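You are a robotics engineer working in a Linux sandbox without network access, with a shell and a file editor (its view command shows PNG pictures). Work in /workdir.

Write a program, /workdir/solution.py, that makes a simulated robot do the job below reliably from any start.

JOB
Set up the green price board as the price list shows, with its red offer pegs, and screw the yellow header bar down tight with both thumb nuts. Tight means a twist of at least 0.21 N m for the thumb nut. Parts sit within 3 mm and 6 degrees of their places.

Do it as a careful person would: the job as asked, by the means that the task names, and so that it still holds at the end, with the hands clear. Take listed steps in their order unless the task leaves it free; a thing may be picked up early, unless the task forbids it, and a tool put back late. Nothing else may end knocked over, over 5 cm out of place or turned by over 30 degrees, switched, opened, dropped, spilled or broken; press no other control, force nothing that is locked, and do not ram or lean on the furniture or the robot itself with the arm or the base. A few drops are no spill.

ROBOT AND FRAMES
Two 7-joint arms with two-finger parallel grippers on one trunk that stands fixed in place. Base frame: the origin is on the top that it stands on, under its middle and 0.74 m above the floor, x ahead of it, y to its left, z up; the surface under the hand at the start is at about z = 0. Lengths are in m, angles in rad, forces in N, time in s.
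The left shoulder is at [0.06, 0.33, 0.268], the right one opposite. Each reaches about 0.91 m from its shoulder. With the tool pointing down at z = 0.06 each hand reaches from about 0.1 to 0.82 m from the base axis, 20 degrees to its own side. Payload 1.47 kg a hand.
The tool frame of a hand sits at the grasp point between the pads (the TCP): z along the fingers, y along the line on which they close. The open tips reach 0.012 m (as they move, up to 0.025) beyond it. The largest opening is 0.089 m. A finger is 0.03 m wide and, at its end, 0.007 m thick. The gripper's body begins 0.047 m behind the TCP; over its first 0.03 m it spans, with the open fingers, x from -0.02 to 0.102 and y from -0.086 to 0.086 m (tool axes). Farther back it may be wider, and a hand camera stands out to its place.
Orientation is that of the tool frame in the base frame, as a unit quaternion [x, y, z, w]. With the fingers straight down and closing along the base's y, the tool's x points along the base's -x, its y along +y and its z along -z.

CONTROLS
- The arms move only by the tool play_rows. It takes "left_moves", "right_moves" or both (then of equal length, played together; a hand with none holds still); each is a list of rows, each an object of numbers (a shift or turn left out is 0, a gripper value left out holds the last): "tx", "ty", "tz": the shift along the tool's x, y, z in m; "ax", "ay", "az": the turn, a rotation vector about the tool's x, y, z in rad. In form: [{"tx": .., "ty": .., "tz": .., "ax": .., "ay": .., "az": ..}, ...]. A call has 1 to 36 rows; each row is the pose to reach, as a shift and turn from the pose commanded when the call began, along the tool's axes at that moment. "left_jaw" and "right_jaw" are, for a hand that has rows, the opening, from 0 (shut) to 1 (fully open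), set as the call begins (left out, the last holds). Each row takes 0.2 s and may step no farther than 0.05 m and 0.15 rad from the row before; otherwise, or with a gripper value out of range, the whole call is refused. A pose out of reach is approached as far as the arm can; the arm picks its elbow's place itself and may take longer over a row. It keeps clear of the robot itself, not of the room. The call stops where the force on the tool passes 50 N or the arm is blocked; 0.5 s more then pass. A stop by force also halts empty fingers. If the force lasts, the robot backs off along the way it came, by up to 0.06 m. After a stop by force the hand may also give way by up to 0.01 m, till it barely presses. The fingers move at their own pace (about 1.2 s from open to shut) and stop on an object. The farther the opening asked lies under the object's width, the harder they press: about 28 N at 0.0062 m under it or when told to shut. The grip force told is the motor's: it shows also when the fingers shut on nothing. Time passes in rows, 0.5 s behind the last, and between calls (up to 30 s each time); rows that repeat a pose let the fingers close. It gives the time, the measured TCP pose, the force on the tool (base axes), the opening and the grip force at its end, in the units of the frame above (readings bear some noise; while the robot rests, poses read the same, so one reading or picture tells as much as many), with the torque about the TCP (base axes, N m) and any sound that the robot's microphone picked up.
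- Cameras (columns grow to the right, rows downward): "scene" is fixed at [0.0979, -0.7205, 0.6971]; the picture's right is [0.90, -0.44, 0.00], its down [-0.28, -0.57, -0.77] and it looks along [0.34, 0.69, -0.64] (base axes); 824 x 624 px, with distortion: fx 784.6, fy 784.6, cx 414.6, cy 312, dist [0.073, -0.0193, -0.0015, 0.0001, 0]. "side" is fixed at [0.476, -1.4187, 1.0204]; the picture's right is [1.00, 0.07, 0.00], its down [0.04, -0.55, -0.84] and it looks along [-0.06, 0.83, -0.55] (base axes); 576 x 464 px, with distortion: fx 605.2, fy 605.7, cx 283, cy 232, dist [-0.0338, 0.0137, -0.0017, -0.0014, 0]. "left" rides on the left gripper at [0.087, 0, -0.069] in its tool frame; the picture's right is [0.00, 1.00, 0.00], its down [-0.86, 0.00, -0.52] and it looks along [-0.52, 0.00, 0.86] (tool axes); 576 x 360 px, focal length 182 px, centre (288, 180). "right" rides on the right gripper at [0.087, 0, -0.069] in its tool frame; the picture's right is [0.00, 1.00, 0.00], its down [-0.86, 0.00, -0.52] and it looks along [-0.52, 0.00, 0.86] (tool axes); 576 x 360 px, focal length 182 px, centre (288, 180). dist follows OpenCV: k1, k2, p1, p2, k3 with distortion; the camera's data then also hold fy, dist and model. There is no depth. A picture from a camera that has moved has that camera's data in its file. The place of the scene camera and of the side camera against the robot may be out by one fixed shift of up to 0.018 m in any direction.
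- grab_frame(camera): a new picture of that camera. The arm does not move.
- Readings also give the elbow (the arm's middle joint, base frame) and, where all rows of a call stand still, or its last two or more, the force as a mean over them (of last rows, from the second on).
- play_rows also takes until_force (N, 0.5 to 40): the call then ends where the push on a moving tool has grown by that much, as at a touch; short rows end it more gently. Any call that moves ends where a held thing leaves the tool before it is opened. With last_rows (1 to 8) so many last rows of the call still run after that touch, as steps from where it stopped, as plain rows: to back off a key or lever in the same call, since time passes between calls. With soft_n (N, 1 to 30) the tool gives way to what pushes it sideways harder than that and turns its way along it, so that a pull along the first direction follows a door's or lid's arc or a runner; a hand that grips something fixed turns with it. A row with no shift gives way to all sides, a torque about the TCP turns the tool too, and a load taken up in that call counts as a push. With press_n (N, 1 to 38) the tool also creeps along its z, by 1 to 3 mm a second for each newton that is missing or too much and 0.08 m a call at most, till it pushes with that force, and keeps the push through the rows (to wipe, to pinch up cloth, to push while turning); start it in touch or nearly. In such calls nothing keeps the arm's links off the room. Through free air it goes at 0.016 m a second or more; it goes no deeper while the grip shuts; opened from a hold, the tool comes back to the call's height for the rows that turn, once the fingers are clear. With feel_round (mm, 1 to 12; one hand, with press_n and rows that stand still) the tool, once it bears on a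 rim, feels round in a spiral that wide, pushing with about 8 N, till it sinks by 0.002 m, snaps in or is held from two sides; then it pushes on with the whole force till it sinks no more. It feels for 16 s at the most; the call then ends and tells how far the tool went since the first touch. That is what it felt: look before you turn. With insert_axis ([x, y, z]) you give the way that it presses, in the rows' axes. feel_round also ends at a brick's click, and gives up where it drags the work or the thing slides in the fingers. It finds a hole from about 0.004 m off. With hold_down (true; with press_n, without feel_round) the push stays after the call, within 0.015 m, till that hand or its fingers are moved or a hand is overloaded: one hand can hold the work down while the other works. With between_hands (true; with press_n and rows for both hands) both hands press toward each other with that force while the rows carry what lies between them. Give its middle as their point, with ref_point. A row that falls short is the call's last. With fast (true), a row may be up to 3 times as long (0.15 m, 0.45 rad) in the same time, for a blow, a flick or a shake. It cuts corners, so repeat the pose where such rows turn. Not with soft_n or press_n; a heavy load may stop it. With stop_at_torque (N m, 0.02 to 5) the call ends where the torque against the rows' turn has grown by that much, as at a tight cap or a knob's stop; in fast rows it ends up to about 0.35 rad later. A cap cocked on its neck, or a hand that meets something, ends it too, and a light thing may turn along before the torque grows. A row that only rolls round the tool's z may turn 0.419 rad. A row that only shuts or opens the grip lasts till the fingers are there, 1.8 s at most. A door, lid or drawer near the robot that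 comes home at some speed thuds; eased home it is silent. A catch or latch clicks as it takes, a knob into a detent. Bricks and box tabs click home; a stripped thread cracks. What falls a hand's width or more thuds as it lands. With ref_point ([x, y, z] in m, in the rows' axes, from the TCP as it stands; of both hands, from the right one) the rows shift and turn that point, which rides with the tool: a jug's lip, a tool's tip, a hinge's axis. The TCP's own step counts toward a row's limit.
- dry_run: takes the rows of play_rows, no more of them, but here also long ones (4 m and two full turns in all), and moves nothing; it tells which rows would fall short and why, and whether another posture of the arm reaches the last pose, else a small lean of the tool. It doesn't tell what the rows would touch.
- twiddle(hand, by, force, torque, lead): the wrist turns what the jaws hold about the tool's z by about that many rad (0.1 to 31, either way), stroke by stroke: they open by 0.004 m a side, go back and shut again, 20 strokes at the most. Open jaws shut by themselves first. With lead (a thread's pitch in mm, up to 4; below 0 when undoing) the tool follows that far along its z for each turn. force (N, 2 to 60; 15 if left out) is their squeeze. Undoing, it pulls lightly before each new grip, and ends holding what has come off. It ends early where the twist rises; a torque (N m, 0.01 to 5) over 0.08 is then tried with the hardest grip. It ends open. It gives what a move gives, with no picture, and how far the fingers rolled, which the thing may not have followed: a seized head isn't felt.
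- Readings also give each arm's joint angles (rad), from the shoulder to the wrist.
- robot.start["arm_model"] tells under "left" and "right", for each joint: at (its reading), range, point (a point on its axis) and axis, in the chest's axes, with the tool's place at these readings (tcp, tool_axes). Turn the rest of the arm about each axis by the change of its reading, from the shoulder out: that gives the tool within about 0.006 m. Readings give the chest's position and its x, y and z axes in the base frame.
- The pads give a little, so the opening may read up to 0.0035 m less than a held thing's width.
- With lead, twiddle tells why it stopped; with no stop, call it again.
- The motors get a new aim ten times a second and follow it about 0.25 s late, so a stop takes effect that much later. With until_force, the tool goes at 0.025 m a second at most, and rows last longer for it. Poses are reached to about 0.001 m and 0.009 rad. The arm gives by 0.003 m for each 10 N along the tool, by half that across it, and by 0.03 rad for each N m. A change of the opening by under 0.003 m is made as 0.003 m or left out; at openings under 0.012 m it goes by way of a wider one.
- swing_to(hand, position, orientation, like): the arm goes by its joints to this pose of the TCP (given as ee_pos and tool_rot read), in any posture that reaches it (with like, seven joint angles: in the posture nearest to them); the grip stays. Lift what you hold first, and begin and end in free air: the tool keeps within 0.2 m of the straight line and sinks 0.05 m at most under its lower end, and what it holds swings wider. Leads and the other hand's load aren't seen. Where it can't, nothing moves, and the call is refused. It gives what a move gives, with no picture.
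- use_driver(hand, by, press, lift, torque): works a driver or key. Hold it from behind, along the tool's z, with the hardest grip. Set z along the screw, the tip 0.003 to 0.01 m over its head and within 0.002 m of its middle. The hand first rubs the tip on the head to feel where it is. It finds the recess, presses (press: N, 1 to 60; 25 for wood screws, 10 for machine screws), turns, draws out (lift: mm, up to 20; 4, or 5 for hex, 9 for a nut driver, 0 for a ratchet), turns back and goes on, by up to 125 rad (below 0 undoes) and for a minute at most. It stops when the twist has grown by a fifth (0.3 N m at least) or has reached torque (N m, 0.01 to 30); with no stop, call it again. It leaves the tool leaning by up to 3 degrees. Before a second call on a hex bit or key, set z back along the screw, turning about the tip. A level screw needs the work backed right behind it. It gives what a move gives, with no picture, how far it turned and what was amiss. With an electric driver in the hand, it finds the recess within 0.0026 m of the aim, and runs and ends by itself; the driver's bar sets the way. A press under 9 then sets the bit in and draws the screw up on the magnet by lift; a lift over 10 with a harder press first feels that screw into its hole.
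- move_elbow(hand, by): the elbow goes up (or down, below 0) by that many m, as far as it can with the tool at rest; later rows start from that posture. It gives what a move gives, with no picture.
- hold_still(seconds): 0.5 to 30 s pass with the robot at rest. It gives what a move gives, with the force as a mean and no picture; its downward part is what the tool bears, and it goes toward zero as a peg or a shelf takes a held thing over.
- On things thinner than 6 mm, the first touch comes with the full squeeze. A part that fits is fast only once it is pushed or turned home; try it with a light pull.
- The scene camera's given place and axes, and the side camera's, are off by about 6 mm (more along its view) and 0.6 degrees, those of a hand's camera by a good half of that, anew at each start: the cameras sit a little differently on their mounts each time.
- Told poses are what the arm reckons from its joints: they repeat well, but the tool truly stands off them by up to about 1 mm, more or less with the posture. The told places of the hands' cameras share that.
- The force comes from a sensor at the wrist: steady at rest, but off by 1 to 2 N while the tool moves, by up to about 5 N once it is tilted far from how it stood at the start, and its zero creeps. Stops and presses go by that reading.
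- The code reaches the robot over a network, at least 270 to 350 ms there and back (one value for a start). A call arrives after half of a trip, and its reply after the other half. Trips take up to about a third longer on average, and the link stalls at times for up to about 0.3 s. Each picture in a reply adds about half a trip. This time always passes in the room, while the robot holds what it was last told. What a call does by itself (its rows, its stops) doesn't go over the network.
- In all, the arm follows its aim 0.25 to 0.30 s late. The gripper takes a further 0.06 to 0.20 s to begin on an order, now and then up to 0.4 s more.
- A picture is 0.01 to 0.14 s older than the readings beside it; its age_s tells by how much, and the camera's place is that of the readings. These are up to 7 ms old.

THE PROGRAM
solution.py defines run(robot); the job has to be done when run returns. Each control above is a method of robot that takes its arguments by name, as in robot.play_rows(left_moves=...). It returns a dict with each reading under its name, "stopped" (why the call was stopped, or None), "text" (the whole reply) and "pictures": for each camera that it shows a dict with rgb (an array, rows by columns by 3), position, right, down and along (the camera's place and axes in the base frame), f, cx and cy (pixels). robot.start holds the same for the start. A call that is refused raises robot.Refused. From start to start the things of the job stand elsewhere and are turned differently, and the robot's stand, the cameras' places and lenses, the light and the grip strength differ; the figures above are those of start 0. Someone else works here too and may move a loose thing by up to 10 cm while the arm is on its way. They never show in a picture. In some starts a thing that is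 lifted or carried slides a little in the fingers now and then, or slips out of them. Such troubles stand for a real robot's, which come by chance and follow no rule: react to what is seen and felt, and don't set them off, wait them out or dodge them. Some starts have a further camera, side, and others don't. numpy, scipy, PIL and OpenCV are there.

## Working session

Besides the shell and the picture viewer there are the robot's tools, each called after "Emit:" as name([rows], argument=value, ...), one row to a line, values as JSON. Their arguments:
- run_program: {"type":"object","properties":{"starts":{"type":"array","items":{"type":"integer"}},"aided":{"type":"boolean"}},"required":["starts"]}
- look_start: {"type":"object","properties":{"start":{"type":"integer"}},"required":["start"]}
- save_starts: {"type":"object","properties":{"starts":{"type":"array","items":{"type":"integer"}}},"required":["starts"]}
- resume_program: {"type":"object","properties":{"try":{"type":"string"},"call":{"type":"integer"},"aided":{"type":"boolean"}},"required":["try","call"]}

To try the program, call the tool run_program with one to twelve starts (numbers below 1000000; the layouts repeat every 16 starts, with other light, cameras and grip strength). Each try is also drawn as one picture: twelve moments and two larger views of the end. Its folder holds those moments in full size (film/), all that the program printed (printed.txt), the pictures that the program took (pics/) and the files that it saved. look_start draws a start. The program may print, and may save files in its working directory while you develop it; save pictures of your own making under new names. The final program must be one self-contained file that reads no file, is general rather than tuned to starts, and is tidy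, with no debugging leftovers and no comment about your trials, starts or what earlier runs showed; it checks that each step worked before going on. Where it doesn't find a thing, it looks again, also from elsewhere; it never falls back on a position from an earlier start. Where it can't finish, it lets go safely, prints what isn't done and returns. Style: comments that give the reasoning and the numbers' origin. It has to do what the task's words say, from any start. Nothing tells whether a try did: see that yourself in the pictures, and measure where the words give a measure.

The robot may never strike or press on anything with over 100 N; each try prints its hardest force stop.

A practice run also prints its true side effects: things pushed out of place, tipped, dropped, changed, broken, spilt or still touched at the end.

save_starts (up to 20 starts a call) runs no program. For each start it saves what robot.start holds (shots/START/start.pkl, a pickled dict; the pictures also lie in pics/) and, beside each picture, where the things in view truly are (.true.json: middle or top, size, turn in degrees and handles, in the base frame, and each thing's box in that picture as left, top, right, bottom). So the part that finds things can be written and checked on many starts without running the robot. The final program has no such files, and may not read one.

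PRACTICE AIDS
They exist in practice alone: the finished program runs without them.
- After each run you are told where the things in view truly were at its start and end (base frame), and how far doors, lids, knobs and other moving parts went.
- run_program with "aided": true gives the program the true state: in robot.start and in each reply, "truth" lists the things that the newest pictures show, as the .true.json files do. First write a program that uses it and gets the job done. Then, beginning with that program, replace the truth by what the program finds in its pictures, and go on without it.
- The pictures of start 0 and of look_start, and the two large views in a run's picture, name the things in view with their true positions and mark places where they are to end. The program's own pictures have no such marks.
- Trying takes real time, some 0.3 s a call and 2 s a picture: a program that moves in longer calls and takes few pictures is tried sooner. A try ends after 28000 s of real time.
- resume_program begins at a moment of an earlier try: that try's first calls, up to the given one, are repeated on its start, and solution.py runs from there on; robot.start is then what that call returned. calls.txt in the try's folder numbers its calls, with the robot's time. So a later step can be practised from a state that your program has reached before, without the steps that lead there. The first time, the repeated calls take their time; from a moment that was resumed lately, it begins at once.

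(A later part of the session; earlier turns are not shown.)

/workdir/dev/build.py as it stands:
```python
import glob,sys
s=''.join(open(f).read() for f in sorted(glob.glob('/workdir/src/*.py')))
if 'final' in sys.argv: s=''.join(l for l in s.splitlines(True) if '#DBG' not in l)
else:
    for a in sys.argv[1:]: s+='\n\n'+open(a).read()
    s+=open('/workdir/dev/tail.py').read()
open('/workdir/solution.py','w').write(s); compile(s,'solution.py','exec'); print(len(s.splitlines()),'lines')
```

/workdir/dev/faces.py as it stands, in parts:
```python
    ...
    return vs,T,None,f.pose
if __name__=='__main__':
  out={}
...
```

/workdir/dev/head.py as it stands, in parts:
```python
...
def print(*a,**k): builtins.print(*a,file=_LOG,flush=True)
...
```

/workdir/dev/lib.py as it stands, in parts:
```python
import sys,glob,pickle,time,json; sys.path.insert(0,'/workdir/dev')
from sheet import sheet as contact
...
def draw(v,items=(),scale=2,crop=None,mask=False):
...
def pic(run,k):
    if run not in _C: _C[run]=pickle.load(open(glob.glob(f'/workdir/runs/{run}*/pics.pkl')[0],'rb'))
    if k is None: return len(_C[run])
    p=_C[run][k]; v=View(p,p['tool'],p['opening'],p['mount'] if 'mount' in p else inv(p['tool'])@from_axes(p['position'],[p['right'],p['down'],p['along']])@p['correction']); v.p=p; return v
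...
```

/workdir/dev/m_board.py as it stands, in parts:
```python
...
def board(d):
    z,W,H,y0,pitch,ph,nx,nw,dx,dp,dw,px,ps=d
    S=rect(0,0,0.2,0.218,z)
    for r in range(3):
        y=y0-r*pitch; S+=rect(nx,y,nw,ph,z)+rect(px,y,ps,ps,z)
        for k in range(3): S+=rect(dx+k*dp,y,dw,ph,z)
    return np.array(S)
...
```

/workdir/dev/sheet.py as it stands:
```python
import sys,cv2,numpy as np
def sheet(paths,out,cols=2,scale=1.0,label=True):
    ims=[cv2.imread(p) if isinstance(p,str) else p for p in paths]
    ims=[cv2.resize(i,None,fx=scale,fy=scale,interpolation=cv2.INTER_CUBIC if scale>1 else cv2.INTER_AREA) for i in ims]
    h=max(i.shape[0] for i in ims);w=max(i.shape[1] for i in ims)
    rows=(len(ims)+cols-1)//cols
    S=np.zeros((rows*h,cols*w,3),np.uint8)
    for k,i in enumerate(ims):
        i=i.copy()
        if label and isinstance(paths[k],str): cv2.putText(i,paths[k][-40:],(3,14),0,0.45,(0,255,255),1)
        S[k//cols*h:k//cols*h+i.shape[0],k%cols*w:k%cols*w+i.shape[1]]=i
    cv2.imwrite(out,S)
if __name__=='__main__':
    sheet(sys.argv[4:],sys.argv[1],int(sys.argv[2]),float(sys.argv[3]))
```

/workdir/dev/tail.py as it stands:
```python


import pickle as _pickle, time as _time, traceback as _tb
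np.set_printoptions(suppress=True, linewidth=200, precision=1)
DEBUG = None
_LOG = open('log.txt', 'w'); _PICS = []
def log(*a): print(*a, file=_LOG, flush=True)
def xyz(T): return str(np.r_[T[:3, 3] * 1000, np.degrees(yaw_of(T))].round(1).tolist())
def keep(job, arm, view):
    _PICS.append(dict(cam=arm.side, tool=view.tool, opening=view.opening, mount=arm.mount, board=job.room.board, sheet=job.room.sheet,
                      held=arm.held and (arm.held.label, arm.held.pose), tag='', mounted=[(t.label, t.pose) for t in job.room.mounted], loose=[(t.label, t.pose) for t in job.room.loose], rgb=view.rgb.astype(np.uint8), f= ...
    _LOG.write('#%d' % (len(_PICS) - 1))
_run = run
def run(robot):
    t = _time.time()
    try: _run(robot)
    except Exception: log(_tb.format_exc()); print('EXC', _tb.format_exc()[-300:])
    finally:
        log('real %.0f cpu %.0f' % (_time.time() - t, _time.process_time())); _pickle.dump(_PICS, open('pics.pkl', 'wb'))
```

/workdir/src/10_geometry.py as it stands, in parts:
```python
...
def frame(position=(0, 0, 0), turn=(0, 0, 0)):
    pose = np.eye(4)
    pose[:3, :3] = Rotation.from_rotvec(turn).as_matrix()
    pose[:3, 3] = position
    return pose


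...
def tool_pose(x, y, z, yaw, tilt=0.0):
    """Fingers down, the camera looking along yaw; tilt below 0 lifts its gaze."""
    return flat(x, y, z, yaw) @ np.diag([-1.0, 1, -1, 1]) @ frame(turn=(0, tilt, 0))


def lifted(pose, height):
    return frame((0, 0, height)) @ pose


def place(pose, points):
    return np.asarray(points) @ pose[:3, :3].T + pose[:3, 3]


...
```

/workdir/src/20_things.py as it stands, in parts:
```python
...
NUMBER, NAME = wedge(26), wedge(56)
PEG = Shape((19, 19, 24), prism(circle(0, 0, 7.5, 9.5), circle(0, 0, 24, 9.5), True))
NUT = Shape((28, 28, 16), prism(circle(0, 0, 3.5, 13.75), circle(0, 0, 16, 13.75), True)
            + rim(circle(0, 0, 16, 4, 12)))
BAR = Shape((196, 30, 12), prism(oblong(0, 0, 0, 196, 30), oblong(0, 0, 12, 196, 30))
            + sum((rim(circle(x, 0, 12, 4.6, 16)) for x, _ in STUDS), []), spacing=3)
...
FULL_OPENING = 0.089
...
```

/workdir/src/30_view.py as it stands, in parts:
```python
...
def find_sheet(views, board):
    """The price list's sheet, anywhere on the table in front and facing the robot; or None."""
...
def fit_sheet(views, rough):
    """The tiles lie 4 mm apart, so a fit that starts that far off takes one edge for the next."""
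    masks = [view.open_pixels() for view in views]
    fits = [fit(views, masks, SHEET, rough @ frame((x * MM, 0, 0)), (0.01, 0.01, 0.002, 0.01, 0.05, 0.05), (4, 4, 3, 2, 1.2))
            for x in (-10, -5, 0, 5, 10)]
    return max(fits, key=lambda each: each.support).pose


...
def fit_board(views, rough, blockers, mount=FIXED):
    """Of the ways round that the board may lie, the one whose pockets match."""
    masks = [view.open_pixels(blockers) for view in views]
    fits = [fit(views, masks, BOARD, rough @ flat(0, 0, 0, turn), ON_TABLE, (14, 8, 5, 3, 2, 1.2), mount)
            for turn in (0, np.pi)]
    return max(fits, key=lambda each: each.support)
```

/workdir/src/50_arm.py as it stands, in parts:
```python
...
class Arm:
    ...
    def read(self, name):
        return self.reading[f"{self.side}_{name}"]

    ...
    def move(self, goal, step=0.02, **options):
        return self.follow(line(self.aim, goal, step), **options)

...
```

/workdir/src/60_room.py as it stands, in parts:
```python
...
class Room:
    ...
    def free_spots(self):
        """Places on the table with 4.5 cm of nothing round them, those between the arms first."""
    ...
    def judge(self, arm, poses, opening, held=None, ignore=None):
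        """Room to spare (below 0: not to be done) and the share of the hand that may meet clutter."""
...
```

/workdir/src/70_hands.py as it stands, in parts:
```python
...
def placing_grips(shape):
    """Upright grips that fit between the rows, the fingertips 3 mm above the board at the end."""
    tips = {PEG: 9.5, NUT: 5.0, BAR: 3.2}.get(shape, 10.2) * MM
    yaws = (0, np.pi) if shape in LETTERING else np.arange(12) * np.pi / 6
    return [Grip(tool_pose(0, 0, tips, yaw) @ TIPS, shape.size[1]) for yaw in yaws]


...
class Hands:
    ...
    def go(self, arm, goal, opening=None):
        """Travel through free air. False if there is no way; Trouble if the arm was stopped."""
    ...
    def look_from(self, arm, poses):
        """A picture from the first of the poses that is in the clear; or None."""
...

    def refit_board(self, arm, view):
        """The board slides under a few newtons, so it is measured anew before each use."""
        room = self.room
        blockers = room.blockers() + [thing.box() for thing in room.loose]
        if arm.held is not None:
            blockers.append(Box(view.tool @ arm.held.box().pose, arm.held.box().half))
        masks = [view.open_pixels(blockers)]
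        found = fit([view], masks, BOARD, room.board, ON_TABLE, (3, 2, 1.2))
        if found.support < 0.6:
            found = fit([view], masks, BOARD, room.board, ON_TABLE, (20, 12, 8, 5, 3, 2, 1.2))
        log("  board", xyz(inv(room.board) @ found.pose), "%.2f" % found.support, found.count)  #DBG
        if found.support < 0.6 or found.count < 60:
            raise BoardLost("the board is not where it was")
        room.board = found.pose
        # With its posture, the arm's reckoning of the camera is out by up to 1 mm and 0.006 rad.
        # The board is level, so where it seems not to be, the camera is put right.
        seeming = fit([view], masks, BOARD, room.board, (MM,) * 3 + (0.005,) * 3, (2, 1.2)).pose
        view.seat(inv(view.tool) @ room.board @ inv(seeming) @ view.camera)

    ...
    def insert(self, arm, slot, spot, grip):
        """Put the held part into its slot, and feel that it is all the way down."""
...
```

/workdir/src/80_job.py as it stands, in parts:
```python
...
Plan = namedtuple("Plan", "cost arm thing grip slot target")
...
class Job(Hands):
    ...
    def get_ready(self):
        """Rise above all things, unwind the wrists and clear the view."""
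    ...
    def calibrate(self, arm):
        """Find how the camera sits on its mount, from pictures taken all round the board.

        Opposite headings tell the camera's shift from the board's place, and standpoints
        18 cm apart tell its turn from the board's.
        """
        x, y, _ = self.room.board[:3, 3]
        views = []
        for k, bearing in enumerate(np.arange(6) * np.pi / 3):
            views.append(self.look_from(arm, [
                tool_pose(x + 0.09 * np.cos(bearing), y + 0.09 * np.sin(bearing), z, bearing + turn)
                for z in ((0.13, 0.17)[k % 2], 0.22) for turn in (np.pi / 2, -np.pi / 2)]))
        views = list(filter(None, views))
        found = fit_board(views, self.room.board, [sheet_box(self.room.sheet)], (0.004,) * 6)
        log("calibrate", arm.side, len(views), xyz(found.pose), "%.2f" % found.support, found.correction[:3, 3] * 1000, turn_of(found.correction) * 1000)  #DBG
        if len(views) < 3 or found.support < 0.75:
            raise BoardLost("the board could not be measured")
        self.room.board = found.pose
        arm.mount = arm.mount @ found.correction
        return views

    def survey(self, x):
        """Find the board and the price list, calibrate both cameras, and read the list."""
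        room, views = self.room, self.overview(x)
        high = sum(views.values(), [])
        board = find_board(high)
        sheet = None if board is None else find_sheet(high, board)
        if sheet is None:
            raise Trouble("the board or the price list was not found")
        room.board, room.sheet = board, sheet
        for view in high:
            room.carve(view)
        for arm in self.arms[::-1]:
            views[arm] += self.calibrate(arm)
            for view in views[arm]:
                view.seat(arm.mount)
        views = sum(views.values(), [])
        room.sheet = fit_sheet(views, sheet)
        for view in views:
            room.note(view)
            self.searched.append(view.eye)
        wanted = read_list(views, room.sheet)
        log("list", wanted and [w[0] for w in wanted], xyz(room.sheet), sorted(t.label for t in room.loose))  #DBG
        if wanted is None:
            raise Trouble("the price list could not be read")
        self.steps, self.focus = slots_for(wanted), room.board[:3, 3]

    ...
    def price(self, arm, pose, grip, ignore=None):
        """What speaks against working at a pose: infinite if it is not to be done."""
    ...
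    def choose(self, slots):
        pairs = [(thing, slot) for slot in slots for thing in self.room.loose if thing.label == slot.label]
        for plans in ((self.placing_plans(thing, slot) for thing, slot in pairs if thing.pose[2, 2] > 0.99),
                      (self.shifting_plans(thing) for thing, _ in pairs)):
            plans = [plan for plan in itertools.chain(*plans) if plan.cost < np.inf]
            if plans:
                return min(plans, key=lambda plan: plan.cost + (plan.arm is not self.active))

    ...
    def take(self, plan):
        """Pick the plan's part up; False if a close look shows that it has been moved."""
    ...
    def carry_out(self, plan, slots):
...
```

View /workdir/view/a.png

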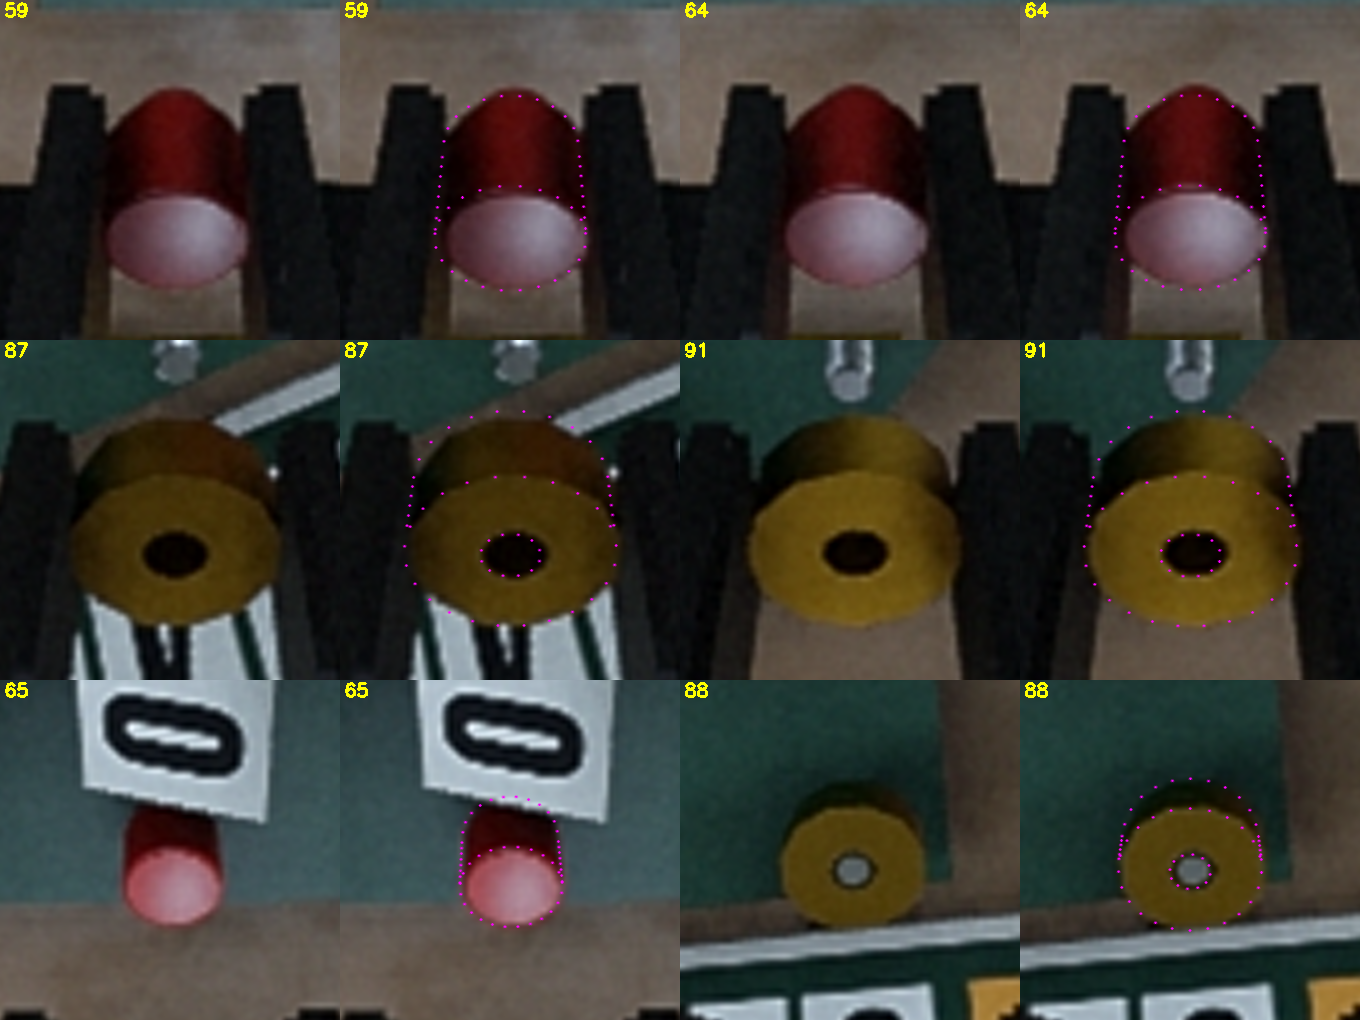

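```bash
cd /workdir && python - <<'E'
p='src/70_hands.py'; s=open(p).read()
s=s.replace('''    def refit_board(self''','''    def look_round(self, arm, point):
        """Pictures of a point from up to six sides, about 30 degrees off the vertical."""
        views = []
        for k, bearing in enumerate(np.arange(6) * np.pi / 3):
            x, y, _ = point + 0.09 * np.array([np.cos(bearing), np.sin(bearing), 0])
            views.append(self.look_from(arm, [tool_pose(x, y, z, bearing + turn) for z in ((0.13, 0.17)[k % 2], 0.22)
                                              for turn in (np.pi / 2, -np.pi / 2, np.pi)]))
        return list(filter(None, views))

    def refit_board(self''')
s=s.replace("found.count < 60","found.count < 25")
open(p,'w').write(s)
p='src/80_job.py'; s=open(p).read()
a=s.index('        x, y, _ = self.room.board[:3, 3]\n        views = []'); b=s.index('        found = fit_board(views, self.room.board')
s=s[:a]+'        views = self.look_round(arm, self.room.board[:3, 3])\n'+s[b:]
s=s.replace("room.sheet = fit_sheet(views, sheet)","room.sheet = fit_sheet(views, find_sheet(high, room.board))")
open(p,'w').write(s)
p='src/30_view.py'; s=open(p).read()
s=s.replace("for x in (-10, -5, 0, 5, 10)]","for x in (-5, 0, 5)]")
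open(p,'w').write(s)
p='dev/tail.py'; s=open(p).read()
s=s.replace('''_run = run
def run(robot):
    t = _time.time()
    try: _run(robot)
''','''_run = run
class _Over(BaseException): pass
class _Guard:
    """Dev only: a hard budget of real time, and optional injected slips."""
    def __init__(s, robot): s._r, s._t = robot, _time.time()
    def __getattr__(s, n):
        f = getattr(s._r, n)
        if n in ('play_rows', 'grab_frame', 'dry_run'):
            if _time.time() - s._t > globals().get('BUDGET', 2100): raise _Over('budget')
            if n == 'play_rows' and 'inject' in globals(): return lambda **k: inject(s._r, k)
        return f
def run(robot):
    t = _time.time()
    try: _run(_Guard(robot))
    except _Over: log('OVER BUDGET'); print('OVER BUDGET')
''')
open(p,'w').write(s)
E
cat > exp/drops.py <<'E'

BUDGET = 780
def run(robot):
    J = Job(robot); J.get_ready(); J.survey(0.36); room = J.room
    rng = np.random.default_rng(int(abs(room.board[0, 3]) * 1e6))
    slots = J.steps[0]
    for _ in range(5):
        try:
            plan = J.choose(slots)
            J.carry_out(plan, slots)
        except Trouble as t:
            log("TROUBLE", t); J.active.held = None; J.active.move(lifted(J.active.aim, 0.04))
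    kinds = [NUMBER, PEG, NAME, NUT, NUMBER, BAR, PEG, NUT, NAME, NUMBER]
    k0 = rng.integers(6)
    for n, shape in enumerate(kinds[k0:] + kinds[:k0]):
        takes = [(J.price(a, t.pose @ g.pose, g, t), a, t, g) for t in room.loose if t.shape is shape and t.seen_from < 0.9 for a in J.arms for g in placing_grips(shape)]
        takes = [t for t in takes if t[0] < np.inf]
        if not takes: continue
        _, arm, thing, grip = min(takes, key=lambda t: t[0] + 2 * (t[1] is not J.active))
        try:
            if not J.take(Plan(0, arm, thing, grip, None, None)): continue
            for _ in range(30):
                p = place(room.board, np.r_[rng.uniform(-0.1, 0.1, 2), 0]) if n % 2 else next(room.free_spots()) + np.r_[rng.uniform(-0.03, 0.03, 2), 0]
                goal = tool_pose(p[0], p[1], rng.uniform(0.105, 0.125), rng.uniform(-3.1, 3.1), rng.uniform(-0.3, 0.3))
                if room.judge(arm, goal[None], 0.05, arm.held)[0] > 0.005 and J.go(arm, goal): break
        except Trouble as t:
            log("TROUBLE", t)
        label = thing.label; arm.held = None
        d = frame(np.r_[rng.uniform(-0.02, 0.02, 2), 0])
        arm.move(d @ arm.aim, opening=FULL_OPENING)
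        point = arm.aim[:3, 3] * (1, 1, 0); first = len(_PICS)
        try: J.look_round(arm, point)
        except Trouble as t: log("TROUBLE", t)
        log("\nDROP", repr((label, first, len(_PICS), point.round(4).tolist())))
E
python dev/build.py exp/drops.py
```

```text
1631 lines
```

Emit:
run_program(starts=[17,18,19,20,22,25,26,27])

```text
start 17: the program ran to its end; ended at 692 s after 385 calls; force stops 0; side effects: pb spare6 was pushed out of place; picture: runs/026_start17/film.png
truly, at the start (base frame, m): price board middle [0.348, 0.188, 0.023], turned -90.0 degrees; pine name block middle [0.333, -0.008, 0.016], turned -98.0 degrees; number one block middle [0.386, 0.399, 0.016], turned -74.0 degrees; number two block middle [0.19, 0.441, 0.016], turned -57.0 degrees; number zero block middle [0.476, 0.347, 0.016], turned -95.0 degrees; offer peg middle [0.272, -0.064, 0.012], turned 0.0 degrees; softener name block middle [0.467, 0.009, 0.016], turned -68.0 degrees; number one block middle [0.353, 0.329, 0.016], turned -68.0 degrees; number seven block middle [0.152, 0.216, 0.016], turned -74.0 degrees; number five block middle [0.48, 0.444, 0.016], turned -65.0 degrees; drink mix name block middle [0.187, 0.077, 0.016], turned -64.0 degrees; number three block middle [0.344, 0.483, 0.016], turned -88.0 degrees; number four block middle [0.416, 0.331, 0.016], turned -89.0 degrees; number nine block middle [0.175, 0.386, 0.016], turned -79.0 degrees; offer peg middle [0.165, 0.167, 0.012], turned 113.0 degrees; header bar middle [0.529, -0.145, 0.006], turned -20.0 degrees
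truly, at the end (base frame, m): price board middle [0.348, 0.188, 0.023], turned -90.0 degrees; pine name block middle [0.371, 0.249, 0.027], turned -90.0 degrees; number one block middle [0.371, 0.199, 0.027], turned -90.0 degrees; number two block middle [0.19, 0.441, 0.016], turned -57.0 degrees; number zero block middle [0.476, 0.347, 0.016], turned -95.0 degrees; offer peg middle [0.314, -0.03, 0.012], turned 31.0 degrees; softener name block middle [0.33, 0.038, 0.016], turned 114.0 degrees; number one block middle [0.319, 0.2, 0.027], turned -90.0 degrees; number seven block middle [0.152, 0.216, 0.016], turned -74.0 degrees; number five block middle [0.48, 0.444, 0.016], turned -65.0 degrees; drink mix name block middle [0.398, 0.069, 0.015], turned -3.0 degrees; number three block middle [0.262, 0.2, 0.031], turned -90.0 degrees; number four block middle [0.267, 0.169, 0.028], turned -90.0 degrees; number nine block middle [0.175, 0.386, 0.016], turned -79.0 degrees; offer peg middle [0.165, 0.167, 0.012], turned 113.0 degrees; header bar middle [0.234, 0.132, 0.033], turned 42.0 degrees
OVER BUDGET

start 18: the program ran to its end; ended at 605 s after 320 calls; force stops 0; side effects: pb spare8 tipped; pb spare8 was pushed out of place; picture: runs/026_start18/film.png
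truly, at the start (base frame, m): price board middle [0.402, 0.013, 0.023], turned -171.0 degrees; pine name block middle [0.328, -0.175, 0.016], turned -87.0 degrees; number one block middle [0.424, 0.258, 0.016], turned -72.0 degrees; number two block middle [0.162, 0.218, 0.016], turned -99.0 degrees; number zero block middle [0.454, 0.172, 0.016], turned -99.0 degrees; offer peg middle [0.241, -0.005, 0.012], turned 75.0 degrees; softener name block middle [0.42, -0.168, 0.016], turned -126.0 degrees; number one block middle [0.251, 0.114, 0.016], turned -81.0 degrees; number seven block middle [0.221, 0.055, 0.016], turned -119.0 degrees; number five block middle [0.501, 0.237, 0.016], turned -97.0 degrees; drink mix name block middle [0.2, -0.072, 0.016], turned -51.0 degrees; number three block middle [0.335, 0.356, 0.016], turned -78.0 degrees; number four block middle [0.326, 0.178, 0.016], turned -96.0 degrees; number nine block middle [0.281, 0.239, 0.016], turned -114.0 degrees; offer peg middle [0.303, -0.261, 0.012], turned -156.0 degrees; header bar middle [0.616, -0.277, 0.006], turned -8.0 degrees
truly, at the end (base frame, m): price board middle [0.402, 0.013, 0.023], turned -171.0 degrees; pine name block middle [0.328, -0.175, 0.016], turned -87.0 degrees; number one block middle [0.409, 0.045, 0.027], turned -171.0 degrees; number two block middle [0.162, 0.218, 0.016], turned -99.0 degrees; number zero block middle [0.356, -0.017, 0.027], turned -171.0 degrees; offer peg middle [0.41, -0.067, 0.03], turned -67.0 degrees; softener name block middle [0.42, -0.168, 0.016], turned -126.0 degrees; number one block middle [0.417, -0.007, 0.027], turned -171.0 degrees; number seven block middle [0.379, 0.04, 0.027], turned -171.0 degrees; number five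 block middle [0.501, 0.237, 0.016], turned -97.0 degrees; drink mix name block middle [0.2, -0.072, 0.016], turned -51.0 degrees; number three block middle [0.342, 0.047, 0.027], turned -104.0 degrees; number four block middle [0.371, 0.091, 0.027], turned -171.0 degrees; number nine block middle [0.281, 0.239, 0.016], turned -114.0 degrees; offer peg middle [0.241, 0.083, 0.01], turned 168.0 degrees; header bar middle [0.616, -0.277, 0.006], turned -8.0 degrees

start 19: the program ran to its end; ended at 709 s after 366 calls; force stops 0; side effects: pb spare6 tipped; pb spare8 tipped; pb spare8 was pushed out of place; pb spare6 was pushed out of place; picture: runs/026_start19/film.png
truly, at the start (base frame, m): price board middle [0.256, 0.015, 0.023], turned -78.0 degrees; pine name block middle [0.338, -0.153, 0.016], turned -74.0 degrees; number one block middle [0.403, 0.258, 0.016], turned -56.0 degrees; number two block middle [0.123, 0.233, 0.016], turned -47.0 degrees; number zero block middle [0.456, 0.116, 0.016], turned -100.0 degrees; offer peg middle [0.239, -0.258, 0.012], turned -106.0 degrees; softener name block middle [0.427, -0.129, 0.016], turned -95.0 degrees; number one block middle [0.334, 0.167, 0.016], turned -81.0 degrees; number seven block middle [0.215, 0.165, 0.016], turned -87.0 degrees; number five block middle [0.483, 0.164, 0.016], turned -87.0 degrees; drink mix name block middle [0.199, -0.164, 0.016], turned -108.0 degrees; number three block middle [0.46, 0.217, 0.016], turned -79.0 degrees; number four block middle [0.424, 0.164, 0.016], turned -109.0 degrees; number nine block middle [0.249, 0.277, 0.016], turned -112.0 degrees; offer peg middle [0.412, -0.199, 0.012], turned 13.0 degrees; header bar middle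 [0.484, -0.199, 0.006], turned -90.0 degrees
truly, at the end (base frame, m): price board middle [0.256, 0.015, 0.023], turned -78.0 degrees; pine name block middle [0.226, 0.074, 0.027], turned 16.0 degrees; number one block middle [0.403, 0.258, 0.016], turned -56.0 degrees; number two block middle [0.123, 0.233, 0.016], turned -47.0 degrees; number zero block middle [0.015, 0.101, 0.015], turned -27.0 degrees; offer peg middle [0.239, -0.258, 0.012], turned -106.0 degrees; softener name block middle [0.412, -0.022, 0.009], turned -179.0 degrees; number one block middle [0.247, 0.018, 0.034], turned -107.0 degrees; number seven block middle [0.231, -0.01, 0.027], turned -79.0 degrees; number five block middle [0.483, 0.164, 0.016], turned -87.0 degrees; drink mix name block middle [0.436, 0.081, 0.015], turned -157.0 degrees; number three block middle [0.174, 0.01, 0.027], turned -78.0 degrees; number four block middle [0.18, -0.021, 0.027], turned -78.0 degrees; number nine block middle [0.249, 0.277, 0.016], turned -112.0 degrees; offer peg middle [0.269, 0.085, 0.023], turned -15.0 degrees; header bar middle [0.492, -0.122, 0.006], turned -91.0 degrees

start 20: the program ran to its end; ended at 635 s after 353 calls; force stops 0; side effects: pb spare6 tipped; pb spare8 tipped; pb spare8 was pushed out of place; pb spare6 was pushed out of place; picture: runs/026_start20/film.png
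truly, at the start (base frame, m): price board middle [0.309, -0.001, 0.023], turned -89.0 degrees; pine name block middle [0.296, -0.203, 0.016], turned -98.0 degrees; number one block middle [0.368, 0.258, 0.016], turned -76.0 degrees; number two block middle [0.205, 0.33, 0.016], turned -103.0 degrees; number zero block middle [0.425, 0.145, 0.016], turned -111.0 degrees; offer peg middle [0.17, 0.091, 0.012], turned 85.0 degrees; softener name block middle [0.359, -0.148, 0.016], turned -86.0 degrees; number one block middle [0.271, 0.167, 0.016], turned -93.0 degrees; number seven block middle [0.154, 0.148, 0.016], turned -96.0 degrees; number five block middle [0.438, 0.201, 0.016], turned -116.0 degrees; drink mix name block middle [0.175, -0.175, 0.016], turned -89.0 degrees; number three block middle [0.3, 0.302, 0.016], turned -70.0 degrees; number four block middle [0.362, 0.201, 0.016], turned -93.0 degrees; number nine block middle [0.21, 0.175, 0.016], turned -108.0 degrees; offer peg middle [0.081, -0.019, 0.012], turned 33.0 degrees; header bar middle [0.434, -0.248, 0.006], turned -94.0 degrees
truly, at the end (base frame, m): price board middle [0.309, -0.001, 0.023], turned -89.0 degrees; pine name block middle [0.331, 0.06, 0.027], turned -89.0 degrees; number one block middle [0.368, 0.258, 0.016], turned -76.0 degrees; number two block middle [0.205, 0.33, 0.016], turned -103.0 degrees; number zero block middle [0.425, 0.145, 0.016], turned -111.0 degrees; offer peg middle [0.214, 0.137, 0.01], turned 177.0 degrees; softener name block middle [0.452, -0.011, 0.016], turned -132.0 degrees; number one block middle [0.279, 0.01, 0.027], turned -89.0 degrees; number seven block middle [0.28, -0.021, 0.027], turned -89.0 degrees; number five block middle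 [0.464, 0.204, 0.016], turned -68.0 degrees; drink mix name block middle [0.175, -0.175, 0.016], turned -89.0 degrees; number three block middle [0.3, 0.302, 0.016], turned -70.0 degrees; number four block middle [0.228, -0.02, 0.03], turned -87.0 degrees; number nine block middle [0.228, -0.053, 0.027], turned -88.0 degrees; offer peg middle [0.081, -0.019, 0.012], turned 33.0 degrees; header bar middle [0.322, 0.185, 0.006], turned -167.0 degrees

start 22: the program ran to its end; ended at 715 s after 396 calls; force stops 0; side effects: pb spare6 tipped; pb spare6 was pushed out of place; picture: runs/026_start22/film.png
truly, at the start (base frame, m): price board middle [0.392, 0.037, 0.023], turned -87.0 degrees; pine name block middle [0.33, -0.184, 0.016], turned -105.0 degrees; number one block middle [0.408, 0.246, 0.016], turned -69.0 degrees; number two block middle [0.169, 0.255, 0.016], turned -75.0 degrees; number zero block middle [0.484, 0.186, 0.016], turned -89.0 degrees; offer peg middle [0.255, -0.262, 0.012], turned -47.0 degrees; softener name block middle [0.41, -0.127, 0.016], turned -106.0 degrees; number one block middle [0.354, 0.19, 0.016], turned -77.0 degrees; number seven block middle [0.214, 0.17, 0.016], turned -65.0 degrees; number five block middle [0.454, 0.302, 0.016], turned -78.0 degrees; drink mix name block middle [0.268, -0.126, 0.016], turned -70.0 degrees; number three block middle [0.322, 0.326, 0.016], turned -127.0 degrees; number four block middle [0.427, 0.179, 0.016], turned -117.0 degrees; number nine block middle [0.228, 0.248, 0.016], turned -76.0 degrees; offer peg middle [0.208, -0.091, 0.012], turned 72.0 degrees; header bar middle [0.537, -0.279, 0.006], turned -156.0 degrees
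truly, at the end (base frame, m): price board middle [0.392, 0.037, 0.023], turned -87.0 degrees; pine name block middle [0.33, -0.184, 0.016], turned -105.0 degrees; number one block middle [0.362, 0.047, 0.027], turned -87.0 degrees; number two block middle [0.169, 0.255, 0.016], turned -75.0 degrees; number zero block middle [0.484, 0.186, 0.016], turned -89.0 degrees; offer peg middle [0.255, -0.262, 0.012], turned -47.0 degrees; softener name block middle [0.338, 0.027, 0.058], turned -11.0 degrees; number one block middle [0.414, 0.051, 0.027], turned -86.0 degrees; number seven block middle [0.363, 0.016, 0.03], turned -86.0 degrees; number five block middle [0.454, 0.302, 0.016], turned -78.0 degrees; drink mix name block middle [0.308, -0.11, 0.015], turned 142.0 degrees; number three block middle [0.31, 0.044, 0.027], turned -86.0 degrees; number four block middle [0.311, 0.013, 0.027], turned -87.0 degrees; number nine block middle [0.228, 0.248, 0.016], turned -76.0 degrees; offer peg middle [-0.016, -0.168, 0.01], turned -155.0 degrees; header bar middle [0.183, -0.034, 0.006], turned -43.0 degrees
OVER BUDGET

start 25: the program ran to its end; ended at 680 s after 402 calls; force stops 0; side effects: pb spare6 tipped; pb spare8 tipped; pb spare8 was pushed out of place; pb spare6 was pushed out of place; picture: runs/026_start25/film.png
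truly, at the start (base frame, m): price board middle [0.286, 0.13, 0.023], turned -79.0 degrees; pine name block middle [0.323, -0.064, 0.016], turned -80.0 degrees; number one block middle [0.482, 0.221, 0.016], turned -95.0 degrees; number two block middle [0.194, 0.417, 0.016], turned -104.0 degrees; number zero block middle [0.48, 0.293, 0.016], turned -84.0 degrees; offer peg middle [0.377, -0.167, 0.012], turned -85.0 degrees; softener name block middle [0.379, -0.062, 0.016], turned -84.0 degrees; number one block middle [0.321, 0.278, 0.016], turned -84.0 degrees; number seven block middle [0.255, 0.289, 0.016], turned -124.0 degrees; number five block middle [0.489, 0.387, 0.016], turned -54.0 degrees; drink mix name block middle [0.218, -0.047, 0.016], turned -89.0 degrees; number three block middle [0.349, 0.426, 0.016], turned -88.0 degrees; number four block middle [0.411, 0.304, 0.016], turned -83.0 degrees; number nine block middle [0.17, 0.284, 0.016], turned -111.0 degrees; offer peg middle [0.453, 0.125, 0.012], turned -65.0 degrees; header bar middle [0.501, 0.068, 0.006], turned 91.0 degrees
truly, at the end (base frame, m): price board middle [0.286, 0.13, 0.023], turned -79.0 degrees; pine name block middle [0.265, -0.038, 0.015], turned -154.0 degrees; number one block middle [0.482, 0.221, 0.016], turned -95.0 degrees; number two block middle [0.194, 0.417, 0.016], turned -104.0 degrees; number zero block middle [0.48, 0.293, 0.016], turned -84.0 degrees; offer peg middle [0.395, -0.01, 0.01], turned 137.0 degrees; softener name block middle [0.367, -0.094, 0.009], turned -173.0 degrees; number one block middle [0.254, 0.136, 0.027], turned -78.0 degrees; number seven block middle [0.255, 0.289, 0.016], turned -124.0 degrees; number five block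 middle [0.489, 0.387, 0.016], turned -54.0 degrees; drink mix name block middle [0.194, 0.176, 0.027], turned -80.0 degrees; number three block middle [0.203, 0.126, 0.027], turned -79.0 degrees; number four block middle [0.209, 0.096, 0.027], turned -79.0 degrees; number nine block middle [0.17, 0.284, 0.016], turned -111.0 degrees; offer peg middle [0.422, 0.204, 0.012], turned -63.0 degrees; header bar middle [0.501, 0.068, 0.006], turned 91.0 degrees
OVER BUDGET

start 26: the program ran to its end; ended at 694 s after 390 calls; force stops 0; side effects: pb spare6 tipped; pb spare6 was pushed out of place; pb spare8 was pushed out of place; picture: runs/026_start26/film.png
truly, at the start (base frame, m): price board middle [0.346, -0.056, 0.023], turned -93.0 degrees; pine name block middle [0.339, -0.222, 0.016], turned -77.0 degrees; number one block middle [0.399, 0.161, 0.016], turned -92.0 degrees; number two block middle [0.19, 0.118, 0.016], turned -116.0 degrees; number zero block middle [0.465, 0.08, 0.016], turned -77.0 degrees; offer peg middle [0.612, -0.304, 0.012], turned 4.0 degrees; softener name block middle [0.403, -0.255, 0.016], turned -112.0 degrees; number one block middle [0.334, 0.087, 0.016], turned -100.0 degrees; number seven block middle [0.149, -0.034, 0.016], turned -109.0 degrees; number five block middle [0.472, 0.138, 0.016], turned -80.0 degrees; drink mix name block middle [0.252, -0.265, 0.016], turned -83.0 degrees; number three block middle [0.343, 0.232, 0.016], turned -94.0 degrees; number four block middle [0.397, 0.099, 0.016], turned -106.0 degrees; number nine block middle [0.251, 0.182, 0.016], turned -79.0 degrees; offer peg middle [0.337, -0.288, 0.012], turned 169.0 degrees; header bar middle [0.241, -0.401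, 0.006], turned -163.0 degrees
truly, at the end (base frame, m): price board middle [0.346, -0.056, 0.023], turned -93.0 degrees; pine name block middle [0.295, -0.049, 0.045], turned 88.0 degrees; number one block middle [0.399, 0.161, 0.016], turned -92.0 degrees; number two block middle [0.367, -0.076, 0.027], turned -92.0 degrees; number zero block middle [0.465, 0.08, 0.016], turned -77.0 degrees; offer peg middle [0.612, -0.304, 0.012], turned 4.0 degrees; softener name block middle [0.171, -0.067, 0.016], turned 45.0 degrees; number one block middle [0.317, -0.043, 0.027], turned -93.0 degrees; number seven block middle [0.139, -0.025, 0.016], turned -124.0 degrees; number five block middle [0.472, 0.138, 0.016], turned -80.0 degrees; drink mix name block middle [0.252, -0.265, 0.016], turned -83.0 degrees; number three block middle [0.264, -0.04, 0.027], turned -92.0 degrees; number four block middle [0.263, -0.071, 0.027], turned -92.0 degrees; number nine block middle [0.262, -0.102, 0.027], turned -92.0 degrees; offer peg middle [0.271, -0.002, 0.023], turned -81.0 degrees; header bar middle [0.241, -0.401, 0.006], turned -163.0 degrees

start 27: the program ran to its end; ended at 713 s after 386 calls; force stops 0; side effects: pb spare6 tipped; pb spare8 tipped; pb spare8 was pushed out of place; pb spare6 was pushed out of place; picture: runs/026_start27/film.png
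truly, at the start (base frame, m): price board middle [0.314, 0.12, 0.023], turned 79.0 degrees; pine name block middle [0.271, -0.075, 0.016], turned -102.0 degrees; number one block middle [0.336, 0.349, 0.016], turned -97.0 degrees; number two block middle [0.153, 0.368, 0.016], turned -109.0 degrees; number zero block middle [0.406, 0.288, 0.016], turned -96.0 degrees; offer peg middle [0.11, -0.189, 0.012], turned -165.0 degrees; softener name block middle [0.352, -0.098, 0.016], turned -95.0 degrees; number one block middle [0.303, 0.277, 0.016], turned -101.0 degrees; number seven block middle [0.181, 0.285, 0.016], turned -82.0 degrees; number five block middle [0.395, 0.34, 0.016], turned -105.0 degrees; drink mix name block middle [0.187, -0.064, 0.016], turned -112.0 degrees; number three block middle [0.232, 0.413, 0.016], turned -128.0 degrees; number four block middle [0.354, 0.287, 0.016], turned -86.0 degrees; number nine block middle [0.247, 0.269, 0.016], turned -99.0 degrees; offer peg middle [0.497, -0.109, 0.012], turned 136.0 degrees; header bar middle [0.549, -0.181, 0.006], turned -176.0 degrees
truly, at the end (base frame, m): price board middle [0.314, 0.12, 0.023], turned 79.0 degrees; pine name block middle [0.282, 0.063, 0.027], turned 79.0 degrees; number one block middle [0.291, 0.112, 0.027], turned 79.0 degrees; number two block middle [0.153, 0.368, 0.016], turned -109.0 degrees; number zero block middle [0.366, -0.048, 0.013], turned -36.0 degrees; offer peg middle [0.11, -0.189, 0.012], turned -165.0 degrees; softener name block middle [0.38, -0.093, 0.016], turned -98.0 degrees; number one block middle [0.303, 0.277, 0.016], turned -101.0 degrees; number seven block middle [0.181, 0.285, 0.016], turned -82.0 degrees; number five block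 middle [0.353, 0.164, 0.027], turned 79.0 degrees; drink mix name block middle [0.384, 0.044, 0.027], turned 79.0 degrees; number three block middle [0.232, 0.413, 0.016], turned -128.0 degrees; number four block middle [0.354, 0.287, 0.016], turned -86.0 degrees; number nine block middle [0.247, 0.269, 0.016], turned -99.0 degrees; offer peg middle [0.292, -0.027, 0.01], turned 165.0 degrees; header bar middle [0.549, -0.181, 0.006], turned -176.0 degrees
```

```bash
cd /workdir; tail -qn1 runs/026*/log.txt; grep -h "TROUBLE\|SLID\|left the tool\|NOT IN" runs/026*/log.txt | cut -c1-130 | sort | uniq -c | sort -rn | head -30; cat > dev/drops.py <<'E'
import sys,re; sys.path.insert(0,"/workdir/dev")
from lib import *
def drops(pat='026'):
    for d in sorted(glob.glob(f'/workdir/runs/{pat}*')):
        run=d.split('/')[-1]
        for m in re.findall(r'DROP (.*)',open(d+'/log.txt').read()):
            yield (run,)+eval(m)
if __name__=='__main__':
    ims=[]
    for n,(run,l,a,b,p) in enumerate(drops()):
        print(n,run[9:],l,b-a,end=' | ')
        if b>a:
            v=pic(run,a); im=cv2.resize(np.ascontiguousarray(draw(v,[],1,crop=(np.array(p),125))),(210,210)); cv2.putText(im,'%d %s'%(n,l),(4,16),0,.55,(0,255,255),2); ims.append(im)
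    contact(ims,'/workdir/view/a.png',9)
E
python dev/drops.py
```

```text
real 781 cpu 88
real 617 cpu 79
real 692 cpu 88
real 659 cpu 92
real 781 cpu 88
real 781 cpu 102
real 664 cpu 87
real 650 cpu 86
      3 TROUBLE the right arm found no way out
      2   SLID
      1 TROUBLE the nut slipped out of the fingers
      1 TROUBLE the left arm did not get through: None
      1 TROUBLE the fingers do not fit round the 8
      1 TROUBLE the fingers did not close on the nut
      1 TROUBLE the fingers did not close on the 4
      1 TROUBLE the 4 slipped out of the fingers
      1 TROUBLE the 1 slipped out of the fingers
      1   stopped stopped in row 9 (right hand): the held thing left the tool; the commanded pose is now the measured one
      1   stopped stopped in row 7 (left hand): the held thing left the tool; the commanded pose is now the measured one
      1   stopped stopped in row 5 (left hand): the held thing left the tool; the commanded pose is now the measured one
0 17 drink mix 4 | 1 17 nut 5 | 2 17 6 5 | 3 17 bar 6 | 4 17 peg 6 | 5 17 nut 6 | 6 18 8 6 | 7 18 peg 5 | 8 18 nut 5 | 9 18 3 4 | 10 18 peg 4 | 11 19 6 3 | 12 19 peg 6 | 13 19 drink mix 3 | 14 19 nut 6 | 15 19 8 3 | 16 19 nut 2 | 17 19 softener 3 | 18 19 0 4 | 19 20 nut 5 | 20 20 bar 6 | 21 20 peg 6 | 22 20 softener 3 | 23 20 8 5 | 24 20 6 6 | 25 22 peg 5 | 26 22 drink mix 6 | 27 22 nut 5 | 28 22 6 5 | 29 22 bar 5 | 30 22 nut 5 | 31 22 softener 5 | 32 25 6 0 | 33 25 peg 3 | 34 25 nut 5 | 35 25 pine 6 | 36 25 6 6 | 37 25 8 6 | 38 26 peg 6 | 39 26 nut 6 | 40 26 pine 6 | 41 26 8 5 | 42 26 softener 6 | 43 26 6 6 | 44 27 8 6 | 45 27 peg 6 | 46 27 nut 4 | 47 27 softener 4 | 48 27 6 5 | 49 27 0 4 | 50 27 nut 2 | 
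```

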